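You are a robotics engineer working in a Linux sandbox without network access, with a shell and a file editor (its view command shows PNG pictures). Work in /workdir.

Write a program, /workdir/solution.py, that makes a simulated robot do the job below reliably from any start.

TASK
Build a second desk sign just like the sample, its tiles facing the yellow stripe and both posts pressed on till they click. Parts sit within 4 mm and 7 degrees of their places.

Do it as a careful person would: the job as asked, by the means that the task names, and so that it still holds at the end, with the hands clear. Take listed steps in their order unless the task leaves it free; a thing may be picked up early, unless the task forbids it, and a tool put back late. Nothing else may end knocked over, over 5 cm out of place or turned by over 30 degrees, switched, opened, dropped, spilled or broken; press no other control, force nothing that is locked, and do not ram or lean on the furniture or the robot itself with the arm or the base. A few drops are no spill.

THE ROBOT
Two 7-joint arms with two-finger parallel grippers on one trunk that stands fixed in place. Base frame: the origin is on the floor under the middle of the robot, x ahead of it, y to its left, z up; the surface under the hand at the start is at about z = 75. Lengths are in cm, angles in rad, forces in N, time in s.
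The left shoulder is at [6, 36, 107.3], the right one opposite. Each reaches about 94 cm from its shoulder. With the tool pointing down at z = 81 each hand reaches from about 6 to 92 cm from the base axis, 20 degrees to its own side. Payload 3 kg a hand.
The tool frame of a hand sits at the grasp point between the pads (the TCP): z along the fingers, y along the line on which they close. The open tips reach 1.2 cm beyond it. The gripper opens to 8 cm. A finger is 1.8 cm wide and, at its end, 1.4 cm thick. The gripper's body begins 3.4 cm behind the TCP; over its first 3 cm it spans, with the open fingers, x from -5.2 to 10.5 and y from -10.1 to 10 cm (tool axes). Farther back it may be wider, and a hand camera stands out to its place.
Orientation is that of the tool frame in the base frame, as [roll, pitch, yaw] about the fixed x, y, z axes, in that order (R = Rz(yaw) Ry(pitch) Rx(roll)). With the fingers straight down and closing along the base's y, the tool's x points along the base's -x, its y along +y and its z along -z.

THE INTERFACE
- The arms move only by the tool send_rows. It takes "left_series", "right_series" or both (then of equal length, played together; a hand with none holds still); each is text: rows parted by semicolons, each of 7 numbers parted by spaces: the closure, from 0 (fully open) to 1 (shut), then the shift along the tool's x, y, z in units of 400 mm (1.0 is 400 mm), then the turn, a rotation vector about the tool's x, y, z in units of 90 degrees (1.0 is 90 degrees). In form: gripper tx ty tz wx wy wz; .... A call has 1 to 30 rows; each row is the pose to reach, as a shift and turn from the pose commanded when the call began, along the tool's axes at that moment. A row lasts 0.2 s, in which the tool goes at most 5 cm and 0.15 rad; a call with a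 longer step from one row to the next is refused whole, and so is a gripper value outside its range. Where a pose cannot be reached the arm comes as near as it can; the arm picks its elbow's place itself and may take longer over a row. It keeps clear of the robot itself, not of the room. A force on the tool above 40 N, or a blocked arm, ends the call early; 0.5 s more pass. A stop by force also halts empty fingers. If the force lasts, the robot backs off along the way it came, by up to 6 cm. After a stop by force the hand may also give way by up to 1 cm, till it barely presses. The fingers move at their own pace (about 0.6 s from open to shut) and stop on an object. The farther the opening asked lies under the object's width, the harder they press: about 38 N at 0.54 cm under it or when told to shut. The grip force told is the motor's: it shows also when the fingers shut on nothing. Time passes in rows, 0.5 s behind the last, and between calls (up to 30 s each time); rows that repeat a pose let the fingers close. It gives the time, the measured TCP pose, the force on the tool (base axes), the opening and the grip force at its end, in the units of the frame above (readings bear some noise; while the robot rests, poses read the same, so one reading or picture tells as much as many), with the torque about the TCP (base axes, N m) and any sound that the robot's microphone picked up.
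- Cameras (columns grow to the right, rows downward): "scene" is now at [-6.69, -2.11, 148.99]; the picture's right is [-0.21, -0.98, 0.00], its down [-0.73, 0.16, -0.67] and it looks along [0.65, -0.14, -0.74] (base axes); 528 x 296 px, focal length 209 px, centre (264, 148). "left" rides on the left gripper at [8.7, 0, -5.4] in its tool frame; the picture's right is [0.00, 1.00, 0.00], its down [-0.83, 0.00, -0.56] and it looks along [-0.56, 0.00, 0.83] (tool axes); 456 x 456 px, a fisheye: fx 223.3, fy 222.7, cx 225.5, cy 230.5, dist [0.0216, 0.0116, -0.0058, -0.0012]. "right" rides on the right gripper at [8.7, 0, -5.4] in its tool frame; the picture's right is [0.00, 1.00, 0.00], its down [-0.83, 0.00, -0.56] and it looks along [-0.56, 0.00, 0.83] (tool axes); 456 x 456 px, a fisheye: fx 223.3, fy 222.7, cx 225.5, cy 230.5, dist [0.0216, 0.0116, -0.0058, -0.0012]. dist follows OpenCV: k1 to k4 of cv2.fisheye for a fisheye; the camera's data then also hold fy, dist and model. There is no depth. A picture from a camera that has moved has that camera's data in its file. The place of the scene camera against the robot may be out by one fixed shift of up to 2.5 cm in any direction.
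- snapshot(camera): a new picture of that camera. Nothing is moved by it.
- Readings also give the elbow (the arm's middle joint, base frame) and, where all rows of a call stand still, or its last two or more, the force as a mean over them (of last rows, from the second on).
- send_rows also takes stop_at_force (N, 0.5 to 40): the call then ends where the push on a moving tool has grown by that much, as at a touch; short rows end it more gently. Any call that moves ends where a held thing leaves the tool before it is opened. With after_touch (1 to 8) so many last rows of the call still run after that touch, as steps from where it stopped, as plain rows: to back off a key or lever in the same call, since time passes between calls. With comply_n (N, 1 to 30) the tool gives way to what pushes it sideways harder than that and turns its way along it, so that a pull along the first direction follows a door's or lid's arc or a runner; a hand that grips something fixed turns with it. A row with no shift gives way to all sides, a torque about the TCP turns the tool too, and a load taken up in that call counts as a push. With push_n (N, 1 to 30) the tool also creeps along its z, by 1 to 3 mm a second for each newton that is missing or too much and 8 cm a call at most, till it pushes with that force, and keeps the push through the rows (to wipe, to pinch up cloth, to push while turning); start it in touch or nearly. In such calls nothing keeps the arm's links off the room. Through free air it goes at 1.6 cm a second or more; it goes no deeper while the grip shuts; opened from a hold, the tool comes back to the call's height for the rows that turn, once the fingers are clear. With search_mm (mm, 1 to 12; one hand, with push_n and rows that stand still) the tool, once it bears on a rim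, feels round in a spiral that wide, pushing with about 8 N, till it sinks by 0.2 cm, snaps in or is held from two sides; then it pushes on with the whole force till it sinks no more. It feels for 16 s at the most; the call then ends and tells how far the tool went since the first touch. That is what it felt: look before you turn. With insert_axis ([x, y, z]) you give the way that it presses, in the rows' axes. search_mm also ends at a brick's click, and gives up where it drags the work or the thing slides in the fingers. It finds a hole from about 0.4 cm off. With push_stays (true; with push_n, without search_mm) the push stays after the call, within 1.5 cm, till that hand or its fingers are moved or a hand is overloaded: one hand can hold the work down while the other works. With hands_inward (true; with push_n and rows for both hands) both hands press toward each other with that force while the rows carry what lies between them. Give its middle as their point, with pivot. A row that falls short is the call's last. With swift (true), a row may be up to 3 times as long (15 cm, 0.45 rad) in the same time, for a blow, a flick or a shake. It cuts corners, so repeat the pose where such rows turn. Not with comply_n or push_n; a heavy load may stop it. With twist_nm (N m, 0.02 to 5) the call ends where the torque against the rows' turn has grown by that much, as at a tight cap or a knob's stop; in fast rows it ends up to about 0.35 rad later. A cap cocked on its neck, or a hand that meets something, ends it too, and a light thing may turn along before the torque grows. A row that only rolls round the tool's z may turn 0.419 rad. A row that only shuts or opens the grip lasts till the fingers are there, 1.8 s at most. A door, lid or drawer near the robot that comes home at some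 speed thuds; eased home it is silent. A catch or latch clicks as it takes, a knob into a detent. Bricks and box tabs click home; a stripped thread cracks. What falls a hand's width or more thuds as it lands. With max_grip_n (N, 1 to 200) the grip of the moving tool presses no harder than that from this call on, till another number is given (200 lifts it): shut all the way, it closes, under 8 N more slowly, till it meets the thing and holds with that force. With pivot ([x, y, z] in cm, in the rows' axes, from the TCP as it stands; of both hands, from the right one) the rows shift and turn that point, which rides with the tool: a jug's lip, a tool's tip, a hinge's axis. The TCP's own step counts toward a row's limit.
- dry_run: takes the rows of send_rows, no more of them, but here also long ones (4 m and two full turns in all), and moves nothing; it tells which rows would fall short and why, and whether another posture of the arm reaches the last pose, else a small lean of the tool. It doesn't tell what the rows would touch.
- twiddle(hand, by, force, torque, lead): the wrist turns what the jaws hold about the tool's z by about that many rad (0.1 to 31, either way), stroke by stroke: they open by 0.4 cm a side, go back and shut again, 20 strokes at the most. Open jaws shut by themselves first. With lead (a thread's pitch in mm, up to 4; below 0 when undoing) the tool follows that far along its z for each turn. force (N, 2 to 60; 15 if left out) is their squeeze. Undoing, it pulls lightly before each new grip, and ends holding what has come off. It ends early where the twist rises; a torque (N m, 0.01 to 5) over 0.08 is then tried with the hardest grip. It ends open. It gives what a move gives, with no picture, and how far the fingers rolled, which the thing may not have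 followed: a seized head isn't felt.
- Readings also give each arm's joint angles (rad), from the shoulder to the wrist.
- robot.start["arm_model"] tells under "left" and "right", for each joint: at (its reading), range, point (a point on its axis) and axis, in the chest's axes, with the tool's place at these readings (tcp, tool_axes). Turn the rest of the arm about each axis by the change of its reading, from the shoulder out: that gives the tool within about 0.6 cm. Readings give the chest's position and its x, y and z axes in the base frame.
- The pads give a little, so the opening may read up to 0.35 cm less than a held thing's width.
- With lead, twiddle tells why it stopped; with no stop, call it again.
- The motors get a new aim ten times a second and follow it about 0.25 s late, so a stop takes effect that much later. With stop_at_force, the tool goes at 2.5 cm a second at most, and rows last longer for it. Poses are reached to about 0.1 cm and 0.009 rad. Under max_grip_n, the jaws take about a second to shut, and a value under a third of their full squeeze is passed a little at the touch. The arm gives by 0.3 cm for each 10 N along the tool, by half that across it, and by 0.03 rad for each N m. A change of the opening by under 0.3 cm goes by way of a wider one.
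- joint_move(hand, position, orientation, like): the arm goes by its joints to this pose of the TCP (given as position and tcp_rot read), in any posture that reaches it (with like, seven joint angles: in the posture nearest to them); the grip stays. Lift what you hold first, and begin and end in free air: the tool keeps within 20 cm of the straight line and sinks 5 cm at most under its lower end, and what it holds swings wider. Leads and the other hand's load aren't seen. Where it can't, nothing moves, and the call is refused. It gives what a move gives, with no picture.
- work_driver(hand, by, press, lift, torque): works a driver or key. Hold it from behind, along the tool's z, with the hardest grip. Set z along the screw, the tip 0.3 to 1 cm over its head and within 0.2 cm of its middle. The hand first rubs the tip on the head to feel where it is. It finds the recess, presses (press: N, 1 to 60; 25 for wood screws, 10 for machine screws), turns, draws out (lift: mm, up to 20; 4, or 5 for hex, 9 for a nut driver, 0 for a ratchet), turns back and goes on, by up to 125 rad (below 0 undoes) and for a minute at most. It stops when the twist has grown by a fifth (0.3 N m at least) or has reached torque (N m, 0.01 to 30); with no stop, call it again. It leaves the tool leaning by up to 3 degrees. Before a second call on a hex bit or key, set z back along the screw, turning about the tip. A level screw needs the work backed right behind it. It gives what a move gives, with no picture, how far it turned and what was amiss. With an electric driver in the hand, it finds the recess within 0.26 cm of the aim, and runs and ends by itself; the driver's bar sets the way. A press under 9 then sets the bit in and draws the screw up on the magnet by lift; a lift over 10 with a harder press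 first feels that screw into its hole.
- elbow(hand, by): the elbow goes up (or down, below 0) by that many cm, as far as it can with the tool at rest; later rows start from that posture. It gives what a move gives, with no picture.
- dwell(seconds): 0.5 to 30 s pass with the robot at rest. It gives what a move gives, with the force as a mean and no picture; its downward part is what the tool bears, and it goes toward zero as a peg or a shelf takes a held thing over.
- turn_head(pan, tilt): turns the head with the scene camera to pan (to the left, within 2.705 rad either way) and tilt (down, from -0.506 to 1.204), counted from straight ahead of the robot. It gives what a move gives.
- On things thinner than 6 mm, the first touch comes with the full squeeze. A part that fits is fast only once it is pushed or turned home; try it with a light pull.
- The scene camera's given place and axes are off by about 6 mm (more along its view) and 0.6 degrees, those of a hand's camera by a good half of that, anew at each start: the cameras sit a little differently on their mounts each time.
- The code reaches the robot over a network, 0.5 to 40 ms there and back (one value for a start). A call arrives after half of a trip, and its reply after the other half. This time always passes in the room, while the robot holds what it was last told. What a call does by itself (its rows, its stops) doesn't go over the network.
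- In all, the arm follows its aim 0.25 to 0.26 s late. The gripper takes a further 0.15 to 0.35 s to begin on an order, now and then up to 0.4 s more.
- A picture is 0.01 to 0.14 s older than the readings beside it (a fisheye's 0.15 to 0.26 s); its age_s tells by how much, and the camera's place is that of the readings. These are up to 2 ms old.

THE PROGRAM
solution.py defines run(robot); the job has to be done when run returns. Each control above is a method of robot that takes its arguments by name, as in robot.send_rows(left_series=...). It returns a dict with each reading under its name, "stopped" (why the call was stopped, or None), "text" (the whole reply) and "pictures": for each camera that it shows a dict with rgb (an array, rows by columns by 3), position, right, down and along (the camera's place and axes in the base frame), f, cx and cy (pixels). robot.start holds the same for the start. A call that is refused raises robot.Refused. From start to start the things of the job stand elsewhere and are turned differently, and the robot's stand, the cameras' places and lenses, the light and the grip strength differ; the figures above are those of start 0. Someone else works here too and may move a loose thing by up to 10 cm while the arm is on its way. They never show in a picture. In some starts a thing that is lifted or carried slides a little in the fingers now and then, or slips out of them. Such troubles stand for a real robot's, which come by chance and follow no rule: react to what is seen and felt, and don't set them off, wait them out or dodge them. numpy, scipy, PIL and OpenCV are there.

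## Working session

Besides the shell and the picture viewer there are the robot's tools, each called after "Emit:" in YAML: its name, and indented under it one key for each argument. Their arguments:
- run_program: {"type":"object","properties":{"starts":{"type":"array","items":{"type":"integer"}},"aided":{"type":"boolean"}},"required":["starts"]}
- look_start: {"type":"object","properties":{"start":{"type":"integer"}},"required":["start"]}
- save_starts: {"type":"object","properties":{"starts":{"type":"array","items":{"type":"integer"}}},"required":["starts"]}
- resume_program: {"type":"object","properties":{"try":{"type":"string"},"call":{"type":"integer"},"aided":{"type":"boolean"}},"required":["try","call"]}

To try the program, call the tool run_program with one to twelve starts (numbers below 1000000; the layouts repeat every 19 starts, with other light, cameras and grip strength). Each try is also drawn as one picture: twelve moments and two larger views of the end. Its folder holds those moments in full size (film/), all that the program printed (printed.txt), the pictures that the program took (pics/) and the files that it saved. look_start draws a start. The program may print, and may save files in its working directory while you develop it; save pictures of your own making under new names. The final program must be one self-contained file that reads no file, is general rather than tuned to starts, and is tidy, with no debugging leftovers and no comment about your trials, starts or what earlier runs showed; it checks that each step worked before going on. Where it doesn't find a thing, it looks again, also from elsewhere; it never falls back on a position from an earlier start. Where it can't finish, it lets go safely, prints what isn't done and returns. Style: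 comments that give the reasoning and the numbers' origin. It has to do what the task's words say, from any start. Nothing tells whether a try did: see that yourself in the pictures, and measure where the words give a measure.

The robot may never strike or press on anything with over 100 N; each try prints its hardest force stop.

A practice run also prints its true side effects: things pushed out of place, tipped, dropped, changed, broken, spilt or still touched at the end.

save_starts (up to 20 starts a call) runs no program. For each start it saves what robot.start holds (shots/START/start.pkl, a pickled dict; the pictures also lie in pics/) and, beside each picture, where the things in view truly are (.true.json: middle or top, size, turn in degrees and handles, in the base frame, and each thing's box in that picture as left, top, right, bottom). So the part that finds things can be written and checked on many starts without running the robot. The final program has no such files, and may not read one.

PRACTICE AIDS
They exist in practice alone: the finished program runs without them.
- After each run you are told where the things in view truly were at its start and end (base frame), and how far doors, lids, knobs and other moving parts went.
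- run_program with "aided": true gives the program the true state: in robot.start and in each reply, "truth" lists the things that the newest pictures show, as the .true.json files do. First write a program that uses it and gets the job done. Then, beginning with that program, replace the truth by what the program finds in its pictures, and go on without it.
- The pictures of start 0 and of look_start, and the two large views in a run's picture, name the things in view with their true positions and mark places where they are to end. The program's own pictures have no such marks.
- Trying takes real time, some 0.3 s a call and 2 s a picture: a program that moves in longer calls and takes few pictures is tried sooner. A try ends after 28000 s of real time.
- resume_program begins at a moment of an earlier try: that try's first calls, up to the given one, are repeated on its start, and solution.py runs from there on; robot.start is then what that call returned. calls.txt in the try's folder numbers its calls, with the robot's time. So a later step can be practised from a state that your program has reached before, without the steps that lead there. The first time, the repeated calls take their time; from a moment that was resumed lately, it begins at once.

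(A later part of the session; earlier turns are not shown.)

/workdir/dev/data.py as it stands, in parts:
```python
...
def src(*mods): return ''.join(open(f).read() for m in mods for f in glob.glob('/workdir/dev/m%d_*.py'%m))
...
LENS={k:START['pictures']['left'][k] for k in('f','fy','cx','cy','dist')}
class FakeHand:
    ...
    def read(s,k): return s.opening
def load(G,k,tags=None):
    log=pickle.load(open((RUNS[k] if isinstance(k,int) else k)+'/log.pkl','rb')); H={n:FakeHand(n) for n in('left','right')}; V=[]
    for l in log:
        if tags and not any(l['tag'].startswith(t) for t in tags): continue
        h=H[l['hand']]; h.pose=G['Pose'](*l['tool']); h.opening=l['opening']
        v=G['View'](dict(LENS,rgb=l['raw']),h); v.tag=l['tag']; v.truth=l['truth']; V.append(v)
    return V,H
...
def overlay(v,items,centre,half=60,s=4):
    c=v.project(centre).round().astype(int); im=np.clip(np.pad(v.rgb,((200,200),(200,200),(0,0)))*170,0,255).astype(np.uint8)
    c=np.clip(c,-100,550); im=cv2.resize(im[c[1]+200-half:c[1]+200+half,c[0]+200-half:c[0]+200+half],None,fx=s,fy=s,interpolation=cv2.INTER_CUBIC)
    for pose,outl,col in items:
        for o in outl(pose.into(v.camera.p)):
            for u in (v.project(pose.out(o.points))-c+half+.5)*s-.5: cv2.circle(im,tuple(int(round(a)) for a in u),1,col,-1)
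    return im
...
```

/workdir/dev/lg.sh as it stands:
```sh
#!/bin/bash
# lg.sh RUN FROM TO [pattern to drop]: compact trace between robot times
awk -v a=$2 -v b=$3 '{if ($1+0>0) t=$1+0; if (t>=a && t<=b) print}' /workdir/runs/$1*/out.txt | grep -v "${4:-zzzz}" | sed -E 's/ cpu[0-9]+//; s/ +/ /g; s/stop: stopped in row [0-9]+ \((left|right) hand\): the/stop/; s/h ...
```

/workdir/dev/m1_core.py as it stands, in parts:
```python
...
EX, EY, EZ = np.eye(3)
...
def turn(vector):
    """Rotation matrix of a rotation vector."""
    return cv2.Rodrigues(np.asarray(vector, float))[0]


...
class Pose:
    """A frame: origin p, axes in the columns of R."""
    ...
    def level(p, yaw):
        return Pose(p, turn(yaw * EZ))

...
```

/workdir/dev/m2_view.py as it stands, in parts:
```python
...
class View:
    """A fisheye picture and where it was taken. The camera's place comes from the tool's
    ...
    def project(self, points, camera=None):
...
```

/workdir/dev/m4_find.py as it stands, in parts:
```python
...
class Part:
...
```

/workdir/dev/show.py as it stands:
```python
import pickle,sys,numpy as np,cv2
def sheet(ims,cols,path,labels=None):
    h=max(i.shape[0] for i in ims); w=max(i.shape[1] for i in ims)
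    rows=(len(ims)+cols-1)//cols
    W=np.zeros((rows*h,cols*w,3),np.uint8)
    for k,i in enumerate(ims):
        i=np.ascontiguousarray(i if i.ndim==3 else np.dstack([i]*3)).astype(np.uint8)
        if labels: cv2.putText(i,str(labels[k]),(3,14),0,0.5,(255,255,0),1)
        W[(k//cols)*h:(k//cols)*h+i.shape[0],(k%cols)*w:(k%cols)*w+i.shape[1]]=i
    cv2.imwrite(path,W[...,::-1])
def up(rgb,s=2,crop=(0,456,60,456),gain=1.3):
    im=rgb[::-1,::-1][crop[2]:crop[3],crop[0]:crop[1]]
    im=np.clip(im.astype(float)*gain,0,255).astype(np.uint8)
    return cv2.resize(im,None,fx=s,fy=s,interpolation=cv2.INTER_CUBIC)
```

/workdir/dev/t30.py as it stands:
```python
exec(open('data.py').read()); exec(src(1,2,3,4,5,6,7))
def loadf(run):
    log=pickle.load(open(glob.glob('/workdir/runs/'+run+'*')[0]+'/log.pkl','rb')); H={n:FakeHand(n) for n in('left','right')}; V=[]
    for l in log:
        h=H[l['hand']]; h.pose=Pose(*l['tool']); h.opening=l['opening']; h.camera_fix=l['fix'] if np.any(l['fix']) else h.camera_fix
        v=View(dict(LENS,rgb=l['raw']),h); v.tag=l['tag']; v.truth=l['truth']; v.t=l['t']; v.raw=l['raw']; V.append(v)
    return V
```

Emit:
run_program:
  starts: [76,77,78,82,84,86]
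  aided: true

```text
start 76: the program ran to its end; ended at 1708 s after 1021 calls; force stops 0; side effects: none; picture: runs/015_start76/film.png
truly, at the start (base frame, cm): sign foot middle [59.7, -15.8, 76.5], turned -84.0 degrees; number eight tile middle [55.9, 23.5, 79.0], turned -79.0 degrees; number two tile middle [58.4, 10.5, 79.0], turned -79.0 degrees; arrow tile middle [64.2, 25.1, 79.0], turned -79.0 degrees; number four tile middle [65.4, 18.6, 79.0], turned -79.0 degrees; top rail middle [60.6, -40.4, 77.0], turned 144.0 degrees; sign post middle [68.7, -13.1, 77.7], turned -90.0 degrees; sign post middle [51.9, -21.8, 77.7], turned 152.0 degrees; post holder middle [57.3, -35.4, 76.0], turned -94.0 degrees; number three tile middle [57.2, 17.0, 79.0], turned -79.0 degrees; number six tile middle [66.7, 12.1, 79.0], turned -79.0 degrees; tile holder middle [61.3, 17.8, 76.1], turned -79.0 degrees; sample sign middle [81.3, -38.0, 80.2], turned -69.0 degrees; clear tape roll middle [80.1, -22.2, 75.6], turned -90.0 degrees; front right aerial middle [87.0, 30.3, 82.0], turned to -16.2 degrees (shut 0.0, open -75.0); empty tape core middle [82.2, -6.6, 78.7], turned 100.0 degrees
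truly, at the end (base frame, cm): sign foot middle [59.7, -15.8, 76.5], turned -84.0 degrees; number eight tile middle [59.9, -17.9, 78.8], turned -84.0 degrees; number two tile middle [59.0, -9.1, 78.8], turned -84.0 degrees; arrow tile middle [60.4, -22.3, 78.8], turned -84.0 degrees; number four tile middle [59.4, -13.5, 78.8], turned -84.0 degrees; top rail middle [45.1, -12.6, 75.8], turned -84.0 degrees; sign post middle [58.7, -6.0, 79.8], turned -117.0 degrees; sign post middle [60.7, -25.6, 79.8], turned 122.0 degrees; post holder middle [57.3, -35.4, 76.0], turned -94.0 degrees; number three tile middle [57.2, 17.0, 79.0], turned -79.0 degrees; tile holder middle [61.3, 17.8, 76.1], turned -79.0 degrees; stapler arm middle [53.1, -80.0, 79.1], turned to -0.0 degrees (shut 0.0, open 9.0)
truly, parts that move: front right aerial turns from 0 (shut) to -75 (open) degrees: -16.2 at the start, -16.2 to -16.2 on the way, -16.2 at the end; right aerial turns from 0 (shut) to -75 (open) degrees: -5.1 at the start, -5.1 to -5.1 on the way, -5.1 at the end; cable flap turns from 0 (shut) to 100 (open) degrees: 27 at the start, 27 to 27 on the way, 27 at the end; stapler arm turns from 0 (shut) to 9 (open) degrees: -0 at the start, -0 to -0 on the way, -0 at the end; tape end slides from 0 (shut) to 90 (open) mm: 0 at the start, 0 to 0 on the way, 0 at the end; pairing button slides from 0 (shut) to 2 (open) mm: -0 at the start, -0 to -0 on the way, -0 at the end; rear right aerial turns from 0 (shut) to 75 (open) degrees: 8.5 at the start, 8.5 to 8.5 on the way, 8.5 at the end; wi-fi button slides from 0 (shut) to 2 (open) mm: -0 at the start, -0 to -0 on the way, -0 at the end
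Looking again: the foot is not where it was seen.
Looking again: the foot is not where it was seen.
Looking again: the foot is not where it was seen.
Looking again: a rail is not where it was seen.
Looking again: the foot is not where it was seen.
Looking again: the foot is not where it was seen.
Looking again: the foot is not where it was seen.
Looking again: a rail is not where it was seen.
Looking again: the foot is not where it was seen.
Looking again: the foot is not where it was seen.
Looking again: the foot is not where it was seen.
Looking again: the foot is not where it was seen.
Looking again: the foot is not where it was seen.
Looking again: the foot is not where it was seen.
Not done: rail.

start 77: the program ran to its end; ended at 1899 s after 1092 calls; force stops 0; side effects: none; picture: runs/015_start77/film.png
truly, at the start (base frame, cm): sign foot middle [62.6, 8.3, 76.5], turned -161.0 degrees; number eight tile middle [67.2, 36.2, 79.0], turned -88.0 degrees; number two tile middle [67.6, 23.0, 79.0], turned -88.0 degrees; arrow tile middle [75.6, 36.5, 79.0], turned -88.0 degrees; number four tile middle [75.8, 29.9, 79.0], turned -88.0 degrees; top rail middle [82.5, -21.0, 76.1], turned -85.0 degrees; sign post middle [84.1, 5.0, 77.7], turned -26.0 degrees; sign post middle [71.5, -3.6, 77.7], turned -95.0 degrees; post holder middle [68.5, -20.0, 76.0], turned -90.0 degrees; number three tile middle [67.4, 29.6, 79.0], turned -88.0 degrees; tile holder middle [71.6, 29.7, 76.1], turned -88.0 degrees; clear tape roll middle [90.1, -7.2, 75.6], turned -90.0 degrees; number six tile middle [76.0, 23.3, 79.0], turned -88.0 degrees; sample sign middle [92.5, -23.9, 80.2], turned -106.0 degrees
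truly, at the end (base frame, cm): sign foot middle [62.5, 8.3, 76.5], turned -161.0 degrees; number eight tile middle [60.6, 7.7, 78.8], turned -161.0 degrees; number two tile middle [68.9, 10.5, 78.8], turned -161.0 degrees; arrow tile middle [56.3, 6.1, 78.8], turned -161.0 degrees; number four tile middle [64.7, 9.1, 78.8], turned -161.0 degrees; top rail middle [72.6, -7.5, 75.8], turned -10.0 degrees; sign post middle [71.8, 11.6, 79.8], turned -39.0 degrees; sign post middle [53.2, 5.1, 79.8], turned -123.0 degrees; stapler arm middle [63.1, -65.1, 79.1], turned to -0.0 degrees (shut 0.0, open 9.0); number three tile middle [67.4, 29.6, 79.0], turned -88.0 degrees; stapler middle [63.0, -65.0, 76.6], turned -20.0 degrees
truly, parts that move: stapler arm turns from 0 (shut) to 9 (open) degrees: -0 at the start, -0 to -0 on the way, -0 at the end; front right aerial turns from 0 (shut) to -75 (open) degrees: -16.2 at the start, -16.2 to -16.2 on the way, -16.2 at the end; tape end slides from 0 (shut) to 90 (open) mm: 0 at the start, 0 to 0 on the way, 0 at the end; right aerial turns from 0 (shut) to -75 (open) degrees: -5.1 at the start, -5.1 to -5.1 on the way, -5.1 at the end; cable flap turns from 0 (shut) to 100 (open) degrees: 27 at the start, 27 to 27 on the way, 27 at the end; pairing button slides from 0 (shut) to 2 (open) mm: -0 at the start, -0 to -0 on the way, -0 at the end; wi-fi button slides from 0 (shut) to 2 (open) mm: -0 at the start, -0 to -0 on the way, -0 at the end
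Looking again: the foot is not where it was seen.
Looking again: the foot is not where it was seen.
Looking again: the foot is not where it was seen.
Looking again: the foot is not where it was seen.
Looking again: the foot is not where it was seen.
Looking again: the foot is not where it was seen.
Looking again: the foot is not where it was seen.
Looking again: the foot is not where it was seen.
Looking again: the foot is not where it was seen.
Looking again: the foot is not where it was seen.
Looking again: the foot is not where it was seen.
Looking again: the foot is not where it was seen.
Looking again: the foot is not where it was seen.
Looking again: the foot is not where it was seen.
Not done: rail.

start 78: the program ran to its end; ended at 1268 s after 627 calls; force stops 0; side effects: none; picture: runs/015_start78/film.png
truly, at the start (base frame, cm): sign foot middle [57.9, -3.5, 76.5], turned -63.0 degrees; number eight tile middle [64.1, 26.1, 79.0], turned -83.0 degrees; number two tile middle [65.7, 13.0, 79.0], turned -83.0 degrees; arrow tile middle [72.4, 27.1, 79.0], turned -83.0 degrees; number four tile middle [73.3, 20.6, 79.0], turned -83.0 degrees; top rail middle [71.7, -40.3, 76.6], turned 116.0 degrees; sign post middle [61.8, -22.0, 75.8], turned -175.0 degrees; sign post middle [68.6, -21.9, 77.7], turned -125.0 degrees; number three tile middle [64.9, 19.5, 79.0], turned -83.0 degrees; tile holder middle [69.1, 20.1, 76.1], turned -83.0 degrees; number six tile middle [74.1, 14.0, 79.0], turned -83.0 degrees; post holder middle [67.7, -30.4, 76.0], turned -90.0 degrees
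truly, at the end (base frame, cm): sign foot middle [57.9, -3.5, 76.5], turned -63.0 degrees; number eight tile middle [65.1, 25.9, 79.0], turned -76.0 degrees; number two tile middle [68.4, 13.1, 79.0], turned -77.0 degrees; arrow tile middle [73.2, 27.8, 79.0], turned -77.0 degrees; number four tile middle [74.7, 21.4, 79.0], turned -77.0 degrees; top rail middle [71.7, -40.3, 76.6], turned 116.0 degrees; sign post middle [53.3, 5.3, 79.8], turned -168.0 degrees; sign post middle [65.1, 0.0, 77.7], turned 18.0 degrees; post holder middle [67.7, -30.4, 76.0], turned -90.0 degrees; number three tile middle [66.5, 19.5, 79.0], turned -77.0 degrees
truly, parts that move: front right aerial turns from 0 (shut) to -75 (open) degrees: -16.2 at the start, -16.2 to -16.2 on the way, -16.2 at the end; right aerial turns from 0 (shut) to -75 (open) degrees: -5.1 at the start, -5.1 to -5.1 on the way, -5.1 at the end; tape end slides from 0 (shut) to 90 (open) mm: 0 at the start, 0 to 0 on the way, 0 at the end; cable flap turns from 0 (shut) to 100 (open) degrees: 27 at the start, 27 to 27 on the way, 27 at the end; pairing button slides from 0 (shut) to 2 (open) mm: -0 at the start, -0 to -0 on the way, -0 at the end; router power button slides from 0 (shut) to 2 (open) mm: -0 at the start, -0 to -0 on the way, -0 at the end
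Looking again: a rail is not in sight.
Looking again: the post slipped out of the right hand.
Looking again: the fingers met something on their way down.
Looking again: the fingers did not close on the post as they should.
Looking again: the fingers did not close on the post as they should.
Looking again: the right arm was stopped: out of reach.
Looking again: the post slipped out of the right hand.
Looking again: the post has slid in the fingers.
Looking again: the right arm was stopped: out of reach.
Looking again: the right arm was stopped: out of reach.
Looking again: the right arm was stopped: out of reach.
Looking again: the right arm was stopped: out of reach.
Looking again: the right arm was stopped: out of reach.
Looking again: the right arm was stopped: out of reach.
Looking again: the right arm was stopped: out of reach.
Not done: right post, tile 1, tile 2, tile 3, tile 4, rail.

start 82: the program ran to its end; ended at 191 s after 94 calls; force stops 0; side effects: none; picture: runs/015_start82/film.png
truly, at the start (base frame, cm): sign foot middle [41.2, 8.0, 76.5], turned 102.0 degrees; number eight tile middle [51.3, 29.3, 79.0], turned -88.0 degrees; number two tile middle [51.7, 16.2, 79.0], turned -88.0 degrees; arrow tile middle [59.7, 29.6, 79.0], turned -88.0 degrees; number four tile middle [59.9, 23.0, 79.0], turned -88.0 degrees; top rail middle [54.3, -21.1, 75.8], turned 0.0 degrees; sign post middle [61.1, -24.8, 78.9], turned 136.0 degrees; sign post middle [44.8, -26.5, 78.9], turned -55.0 degrees; number three tile middle [51.5, 22.8, 79.0], turned -88.0 degrees; sample sign middle [72.8, -34.1, 80.2], turned -98.0 degrees; number six tile middle [60.1, 16.4, 79.0], turned -88.0 degrees; post holder middle [53.5, -30.0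, 76.0], turned -90.0 degrees; clear tape roll middle [75.1, -17.2, 75.6], turned -90.0 degrees; tile holder middle [55.7, 22.9, 76.1], turned -88.0 degrees; empty tape core middle [77.2, -1.7, 78.7], turned 100.0 degrees; tape spindle middle [77.2, -1.3, 78.7], turned 90.0 degrees
truly, at the end (base frame, cm): sign foot middle [41.2, 8.0, 76.5], turned 102.0 degrees; number eight tile middle [51.3, 29.3, 79.0], turned -88.0 degrees; number two tile middle [51.7, 16.2, 79.0], turned -88.0 degrees; arrow tile middle [59.7, 29.6, 79.0], turned -88.0 degrees; number four tile middle [59.9, 23.0, 79.0], turned -88.0 degrees; top rail middle [54.3, -21.1, 75.8], turned 0.0 degrees; sign post middle [61.1, -24.8, 78.9], turned 136.0 degrees; sign post middle [44.8, -26.5, 78.9], turned -55.0 degrees; post holder middle [53.5, -30.0, 76.0], turned -90.0 degrees; sample sign middle [72.8, -34.1, 80.2], turned -98.0 degrees; clear tape roll middle [75.1, -17.2, 75.6], turned -90.0 degrees; stapler arm middle [48.1, -75.1, 79.1], turned to -0.0 degrees (shut 0.0, open 9.0); stapler middle [48.0, -75.0, 76.6], turned -20.0 degrees; tape dispenser middle [76.2, -1.3, 77.6], turned -90.0 degrees
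truly, parts that move: stapler arm turns from 0 (shut) to 9 (open) degrees: -0 at the start, -0 to -0 on the way, -0 at the end; front right aerial turns from 0 (shut) to -75 (open) degrees: -16.2 at the start, -16.2 to -16.2 on the way, -16.2 at the end; right aerial turns from 0 (shut) to -75 (open) degrees: -5.1 at the start, -5.1 to -5.1 on the way, -5.1 at the end; rear right aerial turns from 0 (shut) to 75 (open) degrees: 8.5 at the start, 8.5 to 8.5 on the way, 8.5 at the end; tape end slides from 0 (shut) to 90 (open) mm: 0 at the start, 0 to 0 on the way, 0 at the end
Looking again: the left arm was stopped: out of reach.
Looking again: the left arm was stopped: out of reach.
Looking again: the left arm was stopped: out of reach.
Looking again: the left arm was stopped: out of reach.
Looking again: the left arm was stopped: out of reach.
Looking again: the left arm was stopped: out of reach.
Looking again: the left arm was stopped: out of reach.
Looking again: the left arm was stopped: out of reach.
Looking again: the left arm was stopped: out of reach.
Looking again: the left arm was stopped: out of reach.
Looking again: the left arm was stopped: out of reach.
Looking again: the left arm was stopped: out of reach.
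Looking again: the left arm was stopped: out of reach.
Looking again: the left arm was stopped: out of reach.
Looking again: the left arm was stopped: out of reach.
Looking again: the left arm was stopped: out of reach.
Looking again: the left arm was stopped: out of reach.
Looking again: the left arm was stopped: out of reach.
Not done: left post, right post, tile 1, tile 2, tile 3, tile 4, rail.

start 84: the program ran to its end; ended at 1896 s after 1051 calls; force stops 0; side effects: none; picture: runs/015_start84/film.png
truly, at the start (base frame, cm): sign foot middle [78.9, -8.3, 76.5], turned -50.0 degrees; number eight tile middle [74.9, 30.5, 79.0], turned -89.0 degrees; number two tile middle [75.0, 17.3, 79.0], turned -89.0 degrees; arrow tile middle [83.3, 30.6, 79.0], turned -89.0 degrees; number four tile middle [83.3, 24.0, 79.0], turned -89.0 degrees; top rail middle [74.3, -21.3, 76.1], turned 5.0 degrees; sign post middle [59.6, -14.2, 77.7], turned -60.0 degrees; sign post middle [61.7, -0.5, 77.7], turned -91.0 degrees; post holder middle [72.0, -30.2, 76.0], turned -87.0 degrees; number three tile middle [74.9, 23.9, 79.0], turned -89.0 degrees; tile holder middle [79.1, 23.9, 76.1], turned -89.0 degrees; number six tile middle [83.4, 17.4, 79.0], turned -89.0 degrees
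truly, at the end (base frame, cm): sign foot middle [72.5, -2.5, 76.5], turned -111.0 degrees; number eight tile middle [71.8, -4.4, 78.8], turned -111.0 degrees; number two tile middle [74.9, 3.8, 78.8], turned -111.0 degrees; arrow tile middle [70.2, -8.5, 78.8], turned -111.0 degrees; number four tile middle [73.4, -0.3, 78.8], turned -111.0 degrees; top rail middle [77.4, -17.6, 75.8], turned 9.0 degrees; sign post middle [69.0, -11.7, 79.8], turned -168.0 degrees; sign post middle [76.0, 6.7, 79.8], turned -114.0 degrees
truly, parts that move: front right aerial turns from 0 (shut) to -75 (open) degrees: -16.2 at the start, -16.2 to -16.2 on the way, -16.2 at the end; right aerial turns from 0 (shut) to -75 (open) degrees: -5.1 at the start, -5.1 to -5.1 on the way, -5.1 at the end; tape end slides from 0 (shut) to 90 (open) mm: 0 at the start, 0 to 0 on the way, 0 at the end; cable flap turns from 0 (shut) to 100 (open) degrees: 27 at the start, 27 to 27 on the way, 27 at the end; pairing button slides from 0 (shut) to 2 (open) mm: -0 at the start, -0 to -0 on the way, -0 at the end; front left aerial turns from 0 (shut) to 75 (open) degrees: 63.7 at the start, 63.7 to 63.7 on the way, 63.7 at the end; router power button slides from 0 (shut) to 2 (open) mm: -0 at the start, -0 to -0 on the way, -0 at the end; wi-fi button slides from 0 (shut) to 2 (open) mm: -0 at the start, -0 to -0 on the way, -0 at the end
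Looking again: the foot slipped out of the right hand.
Looking again: the rail slipped out of the right hand.
Looking again: the post slipped out of the left hand.
Looking again: the fingers missed the rail.
Looking again: a rail is not where it was seen.
Looking again: the foot is not where it was seen.
Looking again: there is no way to bring the part for 'tile 3' to its seat.
Looking again: the left arm was stopped: out of reach.
Looking again: the part for 'tile 3' is not in sight.
Looking again: the left arm was stopped: out of reach.
Looking again: the left arm was stopped: out of reach.
Looking again: the left arm was stopped: out of reach.
Looking again: the left arm was stopped: out of reach.
Looking again: the left arm was stopped: out of reach.
Looking again: the left arm was stopped: out of reach.
Looking again: the left arm was stopped: out of reach.
Looking again: the left arm was stopped: out of reach.
Not done: tile 3, rail.

start 86: the program ran to its end; ended at 1776 s after 1091 calls; force stops 0; side effects: none; picture: runs/015_start86/film.png
truly, at the start (base frame, cm): sign foot middle [79.6, 6.1, 76.5], turned -136.0 degrees; number eight tile middle [69.8, 38.7, 79.0], turned -79.0 degrees; number two tile middle [72.4, 25.7, 79.0], turned -79.0 degrees; arrow tile middle [78.0, 40.3, 79.0], turned -79.0 degrees; number four tile middle [79.3, 33.8, 79.0], turned -79.0 degrees; top rail middle [66.6, -13.6, 77.0], turned 166.0 degrees; sign post middle [72.0, -31.8, 77.7], turned 68.0 degrees; sign post middle [88.3, -12.9, 77.7], turned 24.0 degrees; number three tile middle [71.1, 32.2, 79.0], turned -79.0 degrees; post holder middle [71.7, -15.2, 76.0], turned -90.0 degrees; tile holder middle [75.2, 33.0, 76.1], turned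 -79.0 degrees; number six tile middle [80.6, 27.4, 79.0], turned -79.0 degrees
truly, at the end (base frame, cm): sign foot middle [79.6, 6.1, 76.5], turned -136.0 degrees; number eight tile middle [78.1, 4.7, 78.8], turned -136.0 degrees; number two tile middle [84.5, 10.8, 78.8], turned -136.0 degrees; arrow tile middle [74.9, 1.6, 78.8], turned -137.0 degrees; number four tile middle [81.3, 7.7, 78.8], turned -136.0 degrees; top rail middle [65.1, 9.9, 75.8], turned 74.0 degrees; sign post middle [72.5, -0.7, 79.8], turned 50.0 degrees; sign post middle [86.7, 12.9, 79.8], turned 8.0 degrees; number three tile middle [71.1, 32.2, 79.0], turned -79.0 degrees; stapler arm middle [68.1, -65.1, 79.1], turned to -0.0 degrees (shut 0.0, open 9.0)
truly, parts that move: stapler arm turns from 0 (shut) to 9 (open) degrees: -0 at the start, -0 to -0 on the way, -0 at the end; front right aerial turns from 0 (shut) to -75 (open) degrees: -16.2 at the start, -16.2 to -16.2 on the way, -16.2 at the end; tape end slides from 0 (shut) to 90 (open) mm: 0 at the start, 0 to 0 on the way, 0 at the end; cable flap turns from 0 (shut) to 100 (open) degrees: 27 at the start, 27 to 27 on the way, 27 at the end; right aerial turns from 0 (shut) to -75 (open) degrees: -5.1 at the start, -5.1 to -5.1 on the way, -5.1 at the end
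Looking again: the right arm was stopped: out of reach.
Looking again: the fingers met something on their way down.
Looking again: the foot is not where it was seen.
Looking again: the foot is not where it was seen.
Looking again: the foot is not where it was seen.
Looking again: the foot is not where it was seen.
Looking again: the foot is not where it was seen.
Looking again: the foot is not where it was seen.
Looking again: the foot is not where it was seen.
Looking again: the foot is not where it was seen.
Looking again: the foot is not where it was seen.
Looking again: the foot is not where it was seen.
Looking again: the foot is not where it was seen.
Looking again: the foot is not where it was seen.
Looking again: the foot is not where it was seen.
Not done: rail.
```

```bash
cd /workdir/dev; D='^ *tile\|^ *post\|^ *sample\|^ *foot\|^ *rail\|work_in\|enter\|end_off\|as was\|F \['; W=150 ./lg.sh 015_start82 0 75 | head -12; echo; W=170 ./lg.sh 015_start78 130 9999 "$D\|locate_f\|stop force" | head -56
```

```text
 0.0 free_hands
 6.5 survey 0
 55.7 = calibrate [0.21 0.09 -0.49 -0.19 -0.09 -0.07] P[41.2 8.05 75.] y101.4 [1. 0.93 1. 1.]

 141.6 = search post r100: post@[68.7 -22. 76.8] y-1 up[0. 0. 1.] s0.95 | post@[61.96 -22.86 75.8] y6 up[0. 1. 0.] s0.63 | post@[73.3 20.53 77.56] y6 up[0.01 1. 0.02] s0.
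 141.6 = search tile r100: tile@[74.06 14.04 79.] y98 up[0. 0. 1.] s0.91 | tile@[72.32 27.16 79.] y98 up[0. 0. 1.] s0.87 | tile@[64.08 26.11 79.] y98 up[0. 0. 1.] s0.86 |
 141.6 = search rail r100: rail@[71.71 -40.34 76.56] y116 up[0.07 -0. 1.] s0.81 | rail@[71.7 -40.34 76.54] y116 up[0.07 -0. 1.] s0.80 | rail@[59.94 -2.6 75.8] y117 up[0. 
 173.8 = match_tiles 0.98/0.80 0.98/0.78 0.98/0.92 0.99/0.64
 173.8 = survey 
 173.8 place_foot
 173.8 mount post@[61.96 -22.86 75.8] y6 up[0. -1. -0.] s0.63 left post
 185.7 = search post r2.5: post@[61.89 -22.71 75.8] y5 up[-0. 1. 0.] s0.57
 185.7 = examine post@[61.89 -22.71 75.8] y5 up[-0. -1. -0.] s0.56
 185.7 pick Move(put right S[61.89 -22.71 76.8] y-85 p0.60 w1.6 o3.4 -> S[72.5 -10. 76.8] y-85 p0.60 c4.5)
 199.9 = pick opening 1.46
 199.9 put_down right P[72.5 -10. 75.8] y5.4
 224.7 = search post r2.5: post@[72.51 -10.28 75.8] y5 up[-0. 1. -0.] s0.84
 224.7 = examine post@[72.52 -10.27 75.8] y6 up[-0. -1. 0.] s0.81
 224.7 pick Move(put right S[72.36 -8.78 76.58] y96 p0.87 w1.6 o3.4 -> S[70.08 -3.28 78.3] y-264 p-0.70 c3.7)
 240.2 = pick opening 1.46
 240.2 put_down right P[70. -2.5 76.8] y6.0
 264.5 = examine post@[69.96 -2.52 76.8] y5 up[0. -0. 1.] s0.90
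 264.5 pick Move(mount right S[69.96 -2.52 77.8] y0 p0.00 w1.6 o3.4 -> S[53.38 5.37 79.8] y-8 p0.00 c0.0)
 275.4 = pick opening 1.45
 280.8 = check_load P[0.04 -0. 1.02] y175.2
 308.7 = sits left post True [-9.87 0.08 3.8] 1.00
 308.7 mount post@[68.7 -22. 76.8] y-1 up[0. 0. 1.] s0.95 right post
 315.4 = examine post@[68.55 -21.92 76.8] y-1 up[0. 0. 1.] s0.89
 315.4 pick Move(mount right S[68.55 -21.92 77.8] y0 p0.00 w1.6 o3.4 -> S[62.45 -12.24 79.8] y-31 p0.00 c0.2)
 329.6 = pick opening 1.52
 334.8 = check_load P[0.05 -0. 1.04] y-179.2
 337.4 !! TROUBLE the post slipped out of the right hand
 337.4 free_hands
 343.2 survey 2
 381.1 = sits left post True [-9.86 0.07 3.8] 1.00
 398.1 = search post r16: 
 398.1 = search post r100: post@[67.97 8.79 75.8] y79 up[-0. 1. -0.] s0.73 | post@[98.31 41.47 77.76] y149 up[0.04 0.56 0.83] s0.50
 398.1 = survey 
 398.1 place_foot
 398.1 mount post@[67.97 8.79 75.8] y79 up[-0. -1. 0.] s0.73 right post
 412.6 = search post r2.5: post@[67.75 8.33 76.3] y67 up[0.1 0.95 0.31] s0.49
 412.6 = examine post@[67.94 8.73 75.8] y81 up[0. -1. 0.] s0.53
 412.6 pick Move(put left S[66.92 8.38 76.8] y261 p0.60 w5.5 o6.4 -> S[72.03 -2.68 76.8] y-159 p0.60 c11.9)
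 429.9 !! TROUBLE the fingers met something on their way down
 429.9 free_hands
 437.7 survey 3
 475.2 = sits left post True [-9.88 0.06 3.81] 1.00
 475.2 = survey 
 bump@[63.07 8.91 75.81] y-99 up[0. 0. 1.] s1.00
 bump@[70.79 7.75 75.81] y-99 up[0. 0. 1.] s1.00
 475.2 place_foot
 475.2 mount post@[67.94 8.73 75.8] y81 up[0. -1. 0.] s0.53 right post
 489.9 = search post r2.5: post@[67.76 9.05 76.22] y102 up[0.04 0.91 0.4] s0.40
 489.9 = examine post@[67.87 8.71 75.8] y82 up[0. -1. 0.] s0.55
 489.9 pick Move(put left S[67. 9.34 76.77] y262 p0.85 w5.5 o7.3 -> S[72.96 -2.31 76.77] y-158 p0.85 c11.4)
 503.1 !! TROUBLE the fingers did not close on the post as they should
 503.1 free_hands
 511.0 survey 4
 546.8 = sits left post True [-9.87 0.06 3.8] 1.00
 568.9 = search tile r16: tile@[76.05 14.75 79.] y102 up[0. 0. 1.] s0.57 | tile@[66.45 19.53 79.] y104 up[0. 0. 1.] s0.55
```

```bash
cd /workdir/dev; W=150 ./lg.sh 015_start82 55 100 | head -5; python - <<'E'
import pickle,glob,numpy as np
np.set_printoptions(precision=2,suppress=True,linewidth=200)
for run in ('82','78','84','86'):
    T=pickle.load(open(f'/workdir/runs/015_start{run}/track.pkl','rb')); n=0
    for i,(k,s,r) in enumerate(T):
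        ks=[x for x in r if 'out of reach' in x]
        if ks:
            h=ks[0].split()[0]; n+=1
            if n<4:
                p=[t for t in T[:i] if h+'_position' in t[2]][-1][2]
                print(run,r['time_s'],s,ks[0][:60],r[ks[0]],'\n   from',p[h+'_position'],p[h+'_tcp_rot'],p[h+'_joint angles'],'\n   to',r[h+'_position'],r[h+'_tcp_rot'],r[h+'_joint angles'])
S=pickle.load(open('/workdir/shots/0/start.pkl','rb')); print(S['arm_model']['left']['range'],S['arm_model']['right']['range'])
E
```

```text
 55.7 = calibrate [0.21 0.09 -0.49 -0.19 -0.09 -0.07] P[41.2 8.05 75.] y101.4 [1. 0.93 1. 1.]
 82.4 = calibrate [-0.15 -0.05 0.14 -0.27 -0.2 -0.01] P[41.21 8.02 75.] y102.1 [1. 0.95 1. 1.]
 82.4 = search post r100: post@[44.58 -26.31 78.] y-4 up[0. 0. 1.] s0.77 | post@[61.02 -24.88 78.] y2 up[0. 0. 1.] s0.77 | post@[59.88 22.67 77.85] y3
 82.4 = search tile r100: tile@[60.12 16.38 79.] y91 up[0. 0. 1.] s0.75 | tile@[51.36 29.09 79.] y89 up[0. 0. 1.] s0.72 | tile@[59.67 29.53 79.] y90 u
 82.4 = search rail r100: rail@[54.27 -21.01 75.8] y180 up[-0. 0. 1.] s0.78 | rail@[54.27 -21.01 75.8] y-0 up[0. -0. 1.] s0.77 | rail@[54.26 -21.04 75
82 126.9 inspect left hand out of reach, approached as far as the arm can row 29 (row 29: the arm would meet the other arm; short by 1.2 cm and 0.0 rad) 
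   from [40.04, 44.94, 104.09] [3.14, -0.003, 3.137] [0.075, -0.611, -0.321, 2.707, -0.216, 1.033, -0.086] 
   to [44.18, -31.17, 85.7] [3.135, 0.003, 3.138] [0.911, 1.004, 0.237, 1.082, -0.232, 1.084, 1.148]
82 179.0 inspect left hand out of reach, approached as far as the arm can row 15 (row 15: the arm would meet the other arm; short by 0.7 cm and 0.0 rad) 
   from [33.66, 9.32, 88.93] [3.142, 0.36, -2.881] [0.113, -0.185, 0.693, 2.841, -0.642, 0.33, 1.669] 
   to [43.95, -31.08, 85.71] [-3.14, 0.014, -3.124] [0.679, 1.084, 0.646, 1.098, -0.639, 1.136, 1.333]
82 179.7 free_hands left hand out of reach, approached as far as the arm can row 1 (row 1: the arm would meet the other arm; short by 0.5 cm and 0.0 rad) 
   from [43.95, -31.08, 85.71] [-3.14, 0.014, -3.124] [0.679, 1.084, 0.646, 1.098, -0.639, 1.136, 1.333] 
   to [44.0, -31.03, 86.48] [-3.138, 0.015, -3.124] [0.675, 1.07, 0.648, 1.105, -0.635, 1.143, 1.332]
78 814.8 put_down right hand out of reach, approached as far as the arm can row 25 (row 25: the arm is stretched; short by 0.8 cm and 0.157 rad) 
   from [65.86, 7.83, 86.61] [3.135, -0.602, 0.197] [1.171, 0.815, -0.555, 1.794, 0.223, 0.122, -2.683] 
   to [69.39, -0.7, 86.68] [-3.141, -0.607, -1.682] [0.853, 1.407, -0.855, 0.483, 0.356, 1.765, -0.977]
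78 1092.7 overview right hand out of reach, approached as far as the arm can row 10 (row 10: joint 1 at its end (1 is at the shoulder); short by 2.4 cm and 0.122 rad) 
   from [73.08, -30.45, 103.06] [3.142, -0.248, 2.77] [2.601, -0.771, -2.241, 1.288, -0.433, 1.545, 0.689] 
   to [72.64, -14.49, 102.97] [3.14, -0.249, -2.702] [2.859, -1.243, -1.614, 0.976, -1.201, 1.957, 0.284]
78 1124.0 overview right hand out of reach, approached as far as the arm can row 7 (row 7: joint 1 at its end (1 is at the shoulder); short by 3.2 cm and 0.017 rad) 
   from [77.36, -29.84, 102.99] [-3.14, -0.251, 2.932] [2.714, -1.157, -1.855, 0.834, -0.939, 1.861, 0.604] 
   to [74.02, -14.57, 102.96] [3.142, -0.242, 3.042] [2.859, -1.25, -1.641, 0.908, -1.105, 1.892, 0.773]
84 1282.4 look_around left hand out of reach, approached as far as the arm can row 6 (row 6: the arm is stretched; short by 0.3 cm and 0.052 rad) 
   from [86.23, 37.01, 88.99] [3.14, 0.002, 1.889] [-0.045, 1.155, 0.079, 0.702, -0.075, 1.285, -1.246] 
   to [86.8, 37.28, 89.05] [3.138, -0.047, 1.532] [-0.023, 1.285, 0.068, 0.466, -0.115, 1.389, -1.593]
84 1431.4 look_around left hand out of reach, approached as far as the arm can row 6 (row 6: the arm is stretched; short by 0.3 cm and 0.052 rad) 
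   from [86.22, 37.08, 88.99] [-3.14, -0.004, 1.885] [-0.035, 1.166, 0.054, 0.679, -0.054, 1.3, -1.255] 
   to [86.79, 37.24, 89.03] [3.138, -0.045, 1.532] [-0.024, 1.276, 0.066, 0.48, -0.11, 1.382, -1.593]
84 1496.8 look_around left hand out of reach, approached as far as the arm can row 7 (row 7: the arm is stretched; short by 0.5 cm and 0.122 rad) 
   from [86.21, 37.06, 89.04] [-3.14, 0.002, 1.881] [-0.042, 1.157, 0.072, 0.695, -0.066, 1.292, -1.255] 
   to [86.84, 37.33, 89.06] [3.138, -0.058, 1.48] [-0.019, 1.323, 0.068, 0.393, -0.126, 1.417, -1.644]
86 130.4 inspect right hand out of reach, approached as far as the arm can row 26 (row 26: the arm is stretched; short by 0.3 cm and 0.07 rad) 
   from [89.83, -26.18, 88.94] [3.138, 0.359, 2.545] [0.028, 1.133, 0.269, 0.845, -0.585, 0.967, 0.995] 
   to [84.7, -16.08, 86.48] [-3.14, 0.161, -1.485] [0.049, 1.384, 0.656, 0.45, -0.494, 1.363, -1.365]
[[-2.86234, 2.86234], [-1.72788, 1.72788], [-2.86234, 2.86234], [0.10472, 3.03687], [-2.86234, 2.86234], [-0.57596, 3.12414], [-3.64774, 2.07694]] [[-2.86234, 2.86234], [-1.72788, 1.72788], [-2.86234, 2.86234], [0.10472, 3.03687], [-2.86234, 2.86234], [-0.57596, 3.12414], [-3.64774, 2.07694]]
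```

```bash
cd /workdir/dev; cat > t31.py <<'E'
exec(open('t30.py').read())
ims=[];lab=[]
for run in ('015_start76','015_start77','015_start86'):
    V=loadf(run); S=[v for v in V if v.tag.endswith('look_at_foot') and v.hand.opening is not None]
    log=pickle.load(open(glob.glob('/workdir/runs/'+run+'*')[0]+'/log.pkl','rb'))
    S=[v for v,l in zip(V,log) if v.tag.endswith('look_at_foot') and 2<l['opening']<2.3]
    for v in S[:2]: ims.append(up(v.raw,1)); lab.append('%s %.0f'%(run[-2:],v.t))
sheet(ims,3,'/tmp/a.png',lab)
E
python t31.py
```

```text
bash:  4974 Killed                     python t31.py
```

View /tmp/a.png

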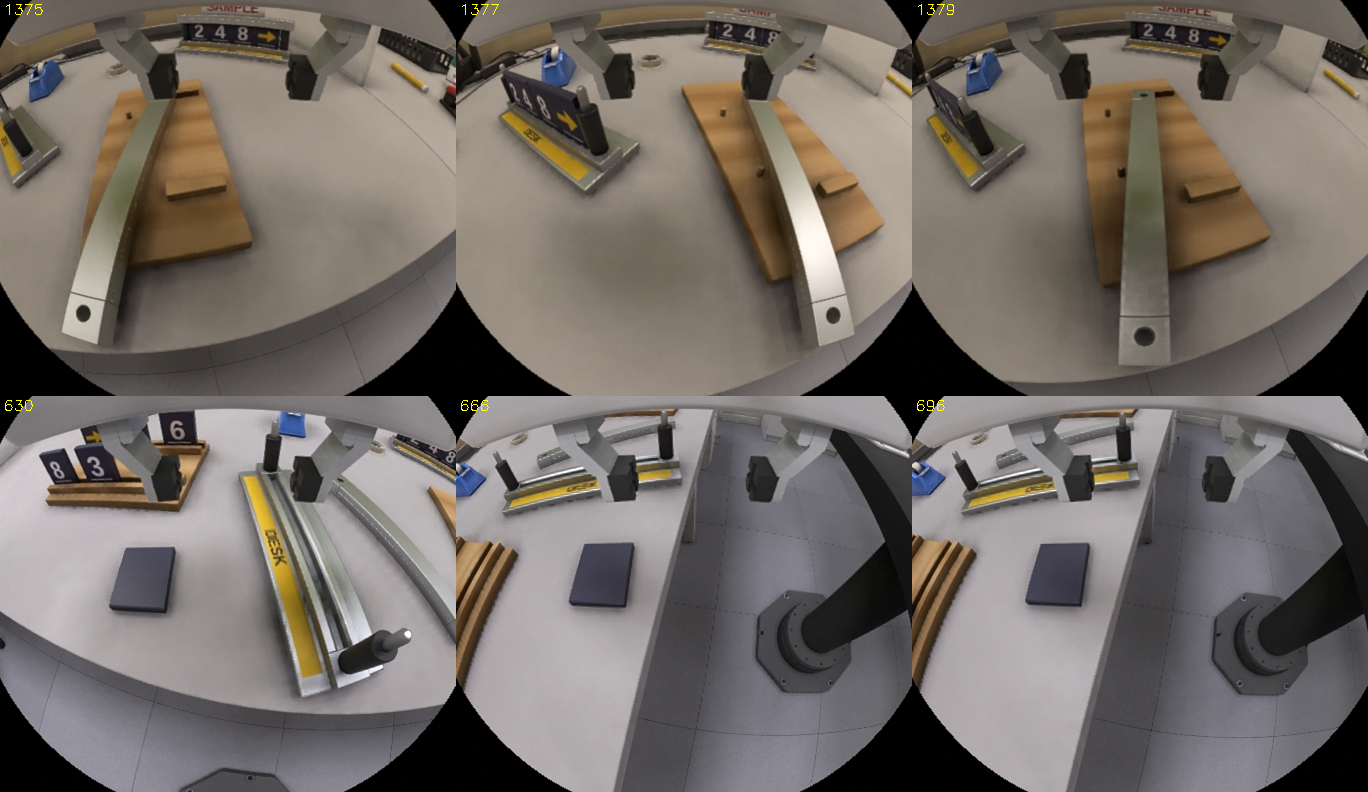

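```bash
cd /workdir/dev; cat > t30.py <<'E'
exec(open('/workdir/dev/data.py').read()); exec(src(1,2,3,4,5,6,7))
def loadf(run,want=lambda l:True,most=40):
    log=pickle.load(open(glob.glob('/workdir/runs/'+run+'*')[0]+'/log.pkl','rb')); H={n:FakeHand(n) for n in('left','right')}; V=[]
    for l in log:
        h=H[l['hand']]; h.camera_fix=l['fix'] if np.any(l['fix']) else h.camera_fix
        if not want(l) or len(V)>=most: continue
        h.pose=Pose(*l['tool']); h.opening=l['opening']
        v=View(dict(LENS,rgb=l['raw']),h); v.tag=l['tag']; v.truth=l['truth']; v.t=l['t']; v.raw=l['raw']; V.append(v)
    return V
def crop(v,p,half=70,s=3):
    c=np.clip(v.project(np.array(p,float)).round().astype(int),half,456-half); im=v.raw[c[1]-half:c[1]+half,c[0]-half:c[0]+half][::-1,::-1]
    return cv2.resize(np.clip(im*1.3,0,255).astype(np.uint8),None,fx=s,fy=s,interpolation=cv2.INTER_CUBIC)
E
cat > t31.py <<'E'
exec(open('t30.py').read())
ims=[];lab=[]
for v in loadf('015_start78',lambda l:l['tag'].endswith('inspect') and (175<l['t']<186 or 400<l['t']<413)):
    p=[61.89,-22.71,75.8] if v.t<200 else [67.94,8.73,75.8]; part=Part('post',Pose.level(p,np.radians(5 if v.t<200 else 81))*Pose(0*EZ,turn(np.pi/2*EX)))
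    ims.append(overlay(v,[(part.pose,part.outlines,(255,0,0))],np.array(p),50,4)); lab.append('%.0f'%v.t)
print(v.truth['sign post'])
sheet(ims,3,'/tmp/a.png',lab)
E
python t31.py; D='^ *tile\|^ *post\|^ *sample\|^ *foot\|^ *rail\|work_in\|enter\|end_off\|as was\|F \[\|place_f\|free_h'; W=150 ./lg.sh 015_start84 150 1300 "$D\|locate_f\|stop force\|pick open\|check_l\|= survey\|sits .* True" | head -70
```

```text
[{'name': 'sign post', 'centre': [53.3, 5.3, 79.8], 'size': [1.6, 1.6, 5.5], 'yaw': -168.0, 'tilt': 0, 'foot_top_z': [77.0, 82.5]}, {'name': 'sign post', 'centre': [68.7, 8.6, 75.8], 'size': [1.6, 1.6, 5.5], 'yaw': -99.0, 'tilt': 90, 'foot_top_z': [74.7, 76.9]}]
 157.9 survey 1
 207.8 pick Move(put right S[78.93 -8.14 77.35] y129 p0.00 w2.4 o4.2 -> S[72.5 -2.5 77.35] y69 p0.00 c1.2)
 220.4 put_down right P[72.5 -2.5 75.] y-111.1
 244.6 = examine rail@[74.39 -21.23 76.1] y5 up[-0. -1. -0.] s0.88
 244.6 pick Move(put right S[74.39 -21.23 77.6] y5 p0.00 w1.6 o3.4 -> S[77.5 -10. 77.6] y65 p-0.00 c3.3)
 255.8 put_down right P[77.5 -10. 76.1] y64.7
 256.9 !! TROUBLE the rail slipped out of the right hand
 264.3 survey 2
 319.9 = search rail r16: rail@[74.06 -19.82 76.] y3 up[-0.02 -0. 1.] s0.57 | rail@[74.08 -19.94 75.8] y3 up[-0. -0. 1.] s0.52
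 319.9 = search rail r100: rail@[74.07 -19.86 75.98] y3 up[-0.02 -0. 1.] s0.57 | rail@[74.06 -19.83 76.] y3 up[-0.02 -0. 1.] s0.56
 319.9 mount post@[61.7 -0.54 76.8] y2 up[0. 0. 1.] s0.93 left post
 350.1 = examine post@[61.71 -0.49 76.8] y3 up[0. 0. 1.] s0.89
 350.1 pick Move(mount left S[61.71 -0.49 77.8] y0 p0.00 w1.6 o3.4 -> S[76.03 6.74 79.8] y-23 p0.00 c0.1)
 393.8 mount post@[59.63 -14.22 76.8] y-5 up[0. 0. 1.] s0.94 right post
 406.9 = examine post@[59.55 -14.2 76.8] y-4 up[0. 0. 1.] s0.88
 406.9 pick Move(mount left S[59.55 -14.2 77.8] y150 p0.17 w1.6 o3.4 -> S[69.06 -11.73 79.8] y-197 p0.17 c0.7)
 422.7 !! TROUBLE the post slipped out of the left hand
 433.0 survey 3
 487.8 = search post r16: post@[65.93 -3.74 75.8] y49 up[0. 1. 0.] s0.83
 487.8 mount post@[65.93 -3.74 75.8] y49 up[0. -1. -0.] s0.83 right post
 497.9 = examine post@[66.01 -3.83 75.8] y49 up[-0. -1. 0.] s0.92
 497.9 pick Move(put right S[64.88 -2.84 76.58] y139 p0.87 w1.6 o3.4 -> S[62.35 -0.77 78.3] y79 p-0.70 c1.9)
 510.1 put_down right P[62.5 0. 76.8] y-11.4
 535.1 = examine post@[62.55 -0.06 76.8] y-13 up[0. -0. 1.] s0.88
 535.1 pick Move(mount right S[62.55 -0.06 77.8] y0 p0.00 w1.6 o3.4 -> S[69.03 -11.77 79.8] y-38 p-0.00 c0.2)
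 582.3 mount tile[tile 1]@[74.99 17.32 79.] y-88 up[0. 0. 1.] s0.78 tile 1
 596.1 = search tile r2.5: tile@[75.01 17.25 79.] y91 up[0. 0. 1.] s0.68
 596.1 = examine tile[tile 1]@[75.01 17.24 79.] y-89 up[0. 0. 1.] s0.67 prints 0.78 0.48 0.69 0.59 0.87 *0.99
 596.1 pick Move(mount left S[75.01 17.24 80.4] y-89 p0.00 w0.8 o2.6 -> S[74.86 3.75 80.2] y-111 p0.00 c0.1)
 643.9 mount tile[tile 2]@[83.16 23.95 79.] y-90 up[0. 0. 1.] s0.80 tile 2
 650.4 = search tile r2.5: tile@[83.31 23.93 79.] y91 up[0. 0. 1.] s0.57
 650.4 = examine tile[tile 2]@[83.31 23.94 79.] y-89 up[0. 0. 1.] s0.61 prints 0.74 0.55 0.75 *0.97 0.69
 650.4 pick Move(mount left S[83.31 23.94 80.4] y-89 p-0.33 w0.8 o2.6 -> S[73.33 -0.41 80.2] y-111 p-0.33 c1.7)
 707.4 mount tile[tile 3]@[74.8 30.45 79.] y-90 up[0. 0. 1.] s0.97 tile 3
 714.9 = search tile r2.5: tile@[74.85 30.44 79.] y91 up[0. 0. 1.] s0.66
 714.9 = examine tile[tile 3]@[74.85 30.44 79.] y-90 up[0. 0. 1.] s0.64 prints *0.98 0.46 0.93 0.89
 714.9 pick Move(mount left S[74.85 30.44 80.4] y-90 p-0.17 w0.8 o2.6 -> S[71.75 -4.55 80.2] y-111 p-0.17 c0.8)
 770.5 mount tile[tile 4]@[83.12 30.55 79.] y-91 up[0. 0. 1.] s0.95 tile 4
 776.8 = search tile r2.5: tile@[83.3 30.55 79.] y91 up[0. 0. 1.] s0.64
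 776.8 = examine tile[tile 4]@[83.3 30.56 79.] y-89 up[0. 0. 1.] s0.65 prints *0.97 0.43 0.40
 776.8 pick Move(mount left S[83.3 30.56 80.4] y-89 p0.00 w0.8 o2.6 -> S[70.19 -8.71 80.2] y-111 p0.00 c2.9)
 835.0 mount rail@[74.06 -19.82 76.] y3 up[-0.02 -0. 1.] s0.57 rail
 848.9 = examine rail@[74.35 -19.95 75.96] y3 up[-0.04 -0.01 -1.] s0.61
 848.9 roll Move(roll right S[77.23 -17.82 78.27] y3 p0.00 w0.0 o0.0 -> S[77.11 -15.82 78.27] y3 p-0.00 c2.5)
 857.9 !! TROUBLE the fingers missed the rail
 864.9 survey 4
 902.2 = sits tile 3 False [2.65 -0.03 3.75] 1.00
 906.3 = sits tile 3 False [2.62 -0.03 3.75] 1.00
 909.5 mount rail@[74.35 -19.95 75.96] y3 up[-0.04 -0.01 -1.] s0.61 rail
 919.2 = examine rail@[74.35 -20.05 75.9] y4 up[-0.03 -0.01 -1.] s0.65
 919.2 roll Move(roll right S[77.21 -17.88 78.16] y4 p0.00 w0.0 o0.0 -> S[77.07 -15.89 78.16] y4 p0.00 c2.5)
 936.3 = examine rail@[74.27 -19.17 76.1] y1 up[-0. 1. -0.] s0.51
 936.3 roll Move(roll right S[74.24 -17.52 78.4] y1 p0.00 w0.0 o0.0 -> S[74.21 -15.52 78.4] y1 p0.00 c1.0)
 955.2 !! TROUBLE a rail is not where it was seen
 961.4 survey 5
1017.1 = search rail r16: rail@[74.07 -16.87 76.1] y5 up[-0. 1. 0.] s0.84 | rail@[74.06 -16.87 76.1] y5 up[-0. 1. 0.] s0.84
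1017.1 mount rail@[74.07 -16.87 76.1] y5 up[-0. 1. 0.] s0.84 rail
1035.8 = examine rail@[74.11 -16.85 76.1] y5 up[-0. 1. 0.] s0.78
1035.8 pick Move(put right S[77.1 -16.57 77.1] y5 p0.00 w1.6 o3.4 -> S[80.49 -17.23 77.1] y5 p-0.00 c4.0)
1049.6 put_down right P[77.5 -17.5 76.1] y5.3
1065.3 = examine rail@[77.48 -17.49 76.1] y5 up[-0. 1. -0.] s0.85
1065.3 roll Move(roll right S[77.33 -15.85 78.4] y5 p0.00 w0.0 o0.0 -> S[77.14 -13.86 78.4] y5 p-0.00 c1.0)
1084.1 = examine rail@[77.34 -16.56 75.8] y7 up[-0. -0. 1.] s0.71
1084.1 pick Move(mount right S[77.34 -16.56 76.5] y7 p0.00 w2.2 o4.0 -> S[72.52 -2.49 82.3] y69 p-0.00 c1.8)
1103.1 !! TROUBLE the foot is not where it was seen
1104.3 put_down right P[77.5 -17.5 75.8] y9.2
1122.3 survey 6
1164.0 = sits tile 3 False [2.61 -0.03 3.75] 1.00
1168.5 = sits tile 3 False [2.62 -0.03 3.75] 1.00
1171.6 = sits tile 3 False [2.63 -0.03 3.75] 1.00
```

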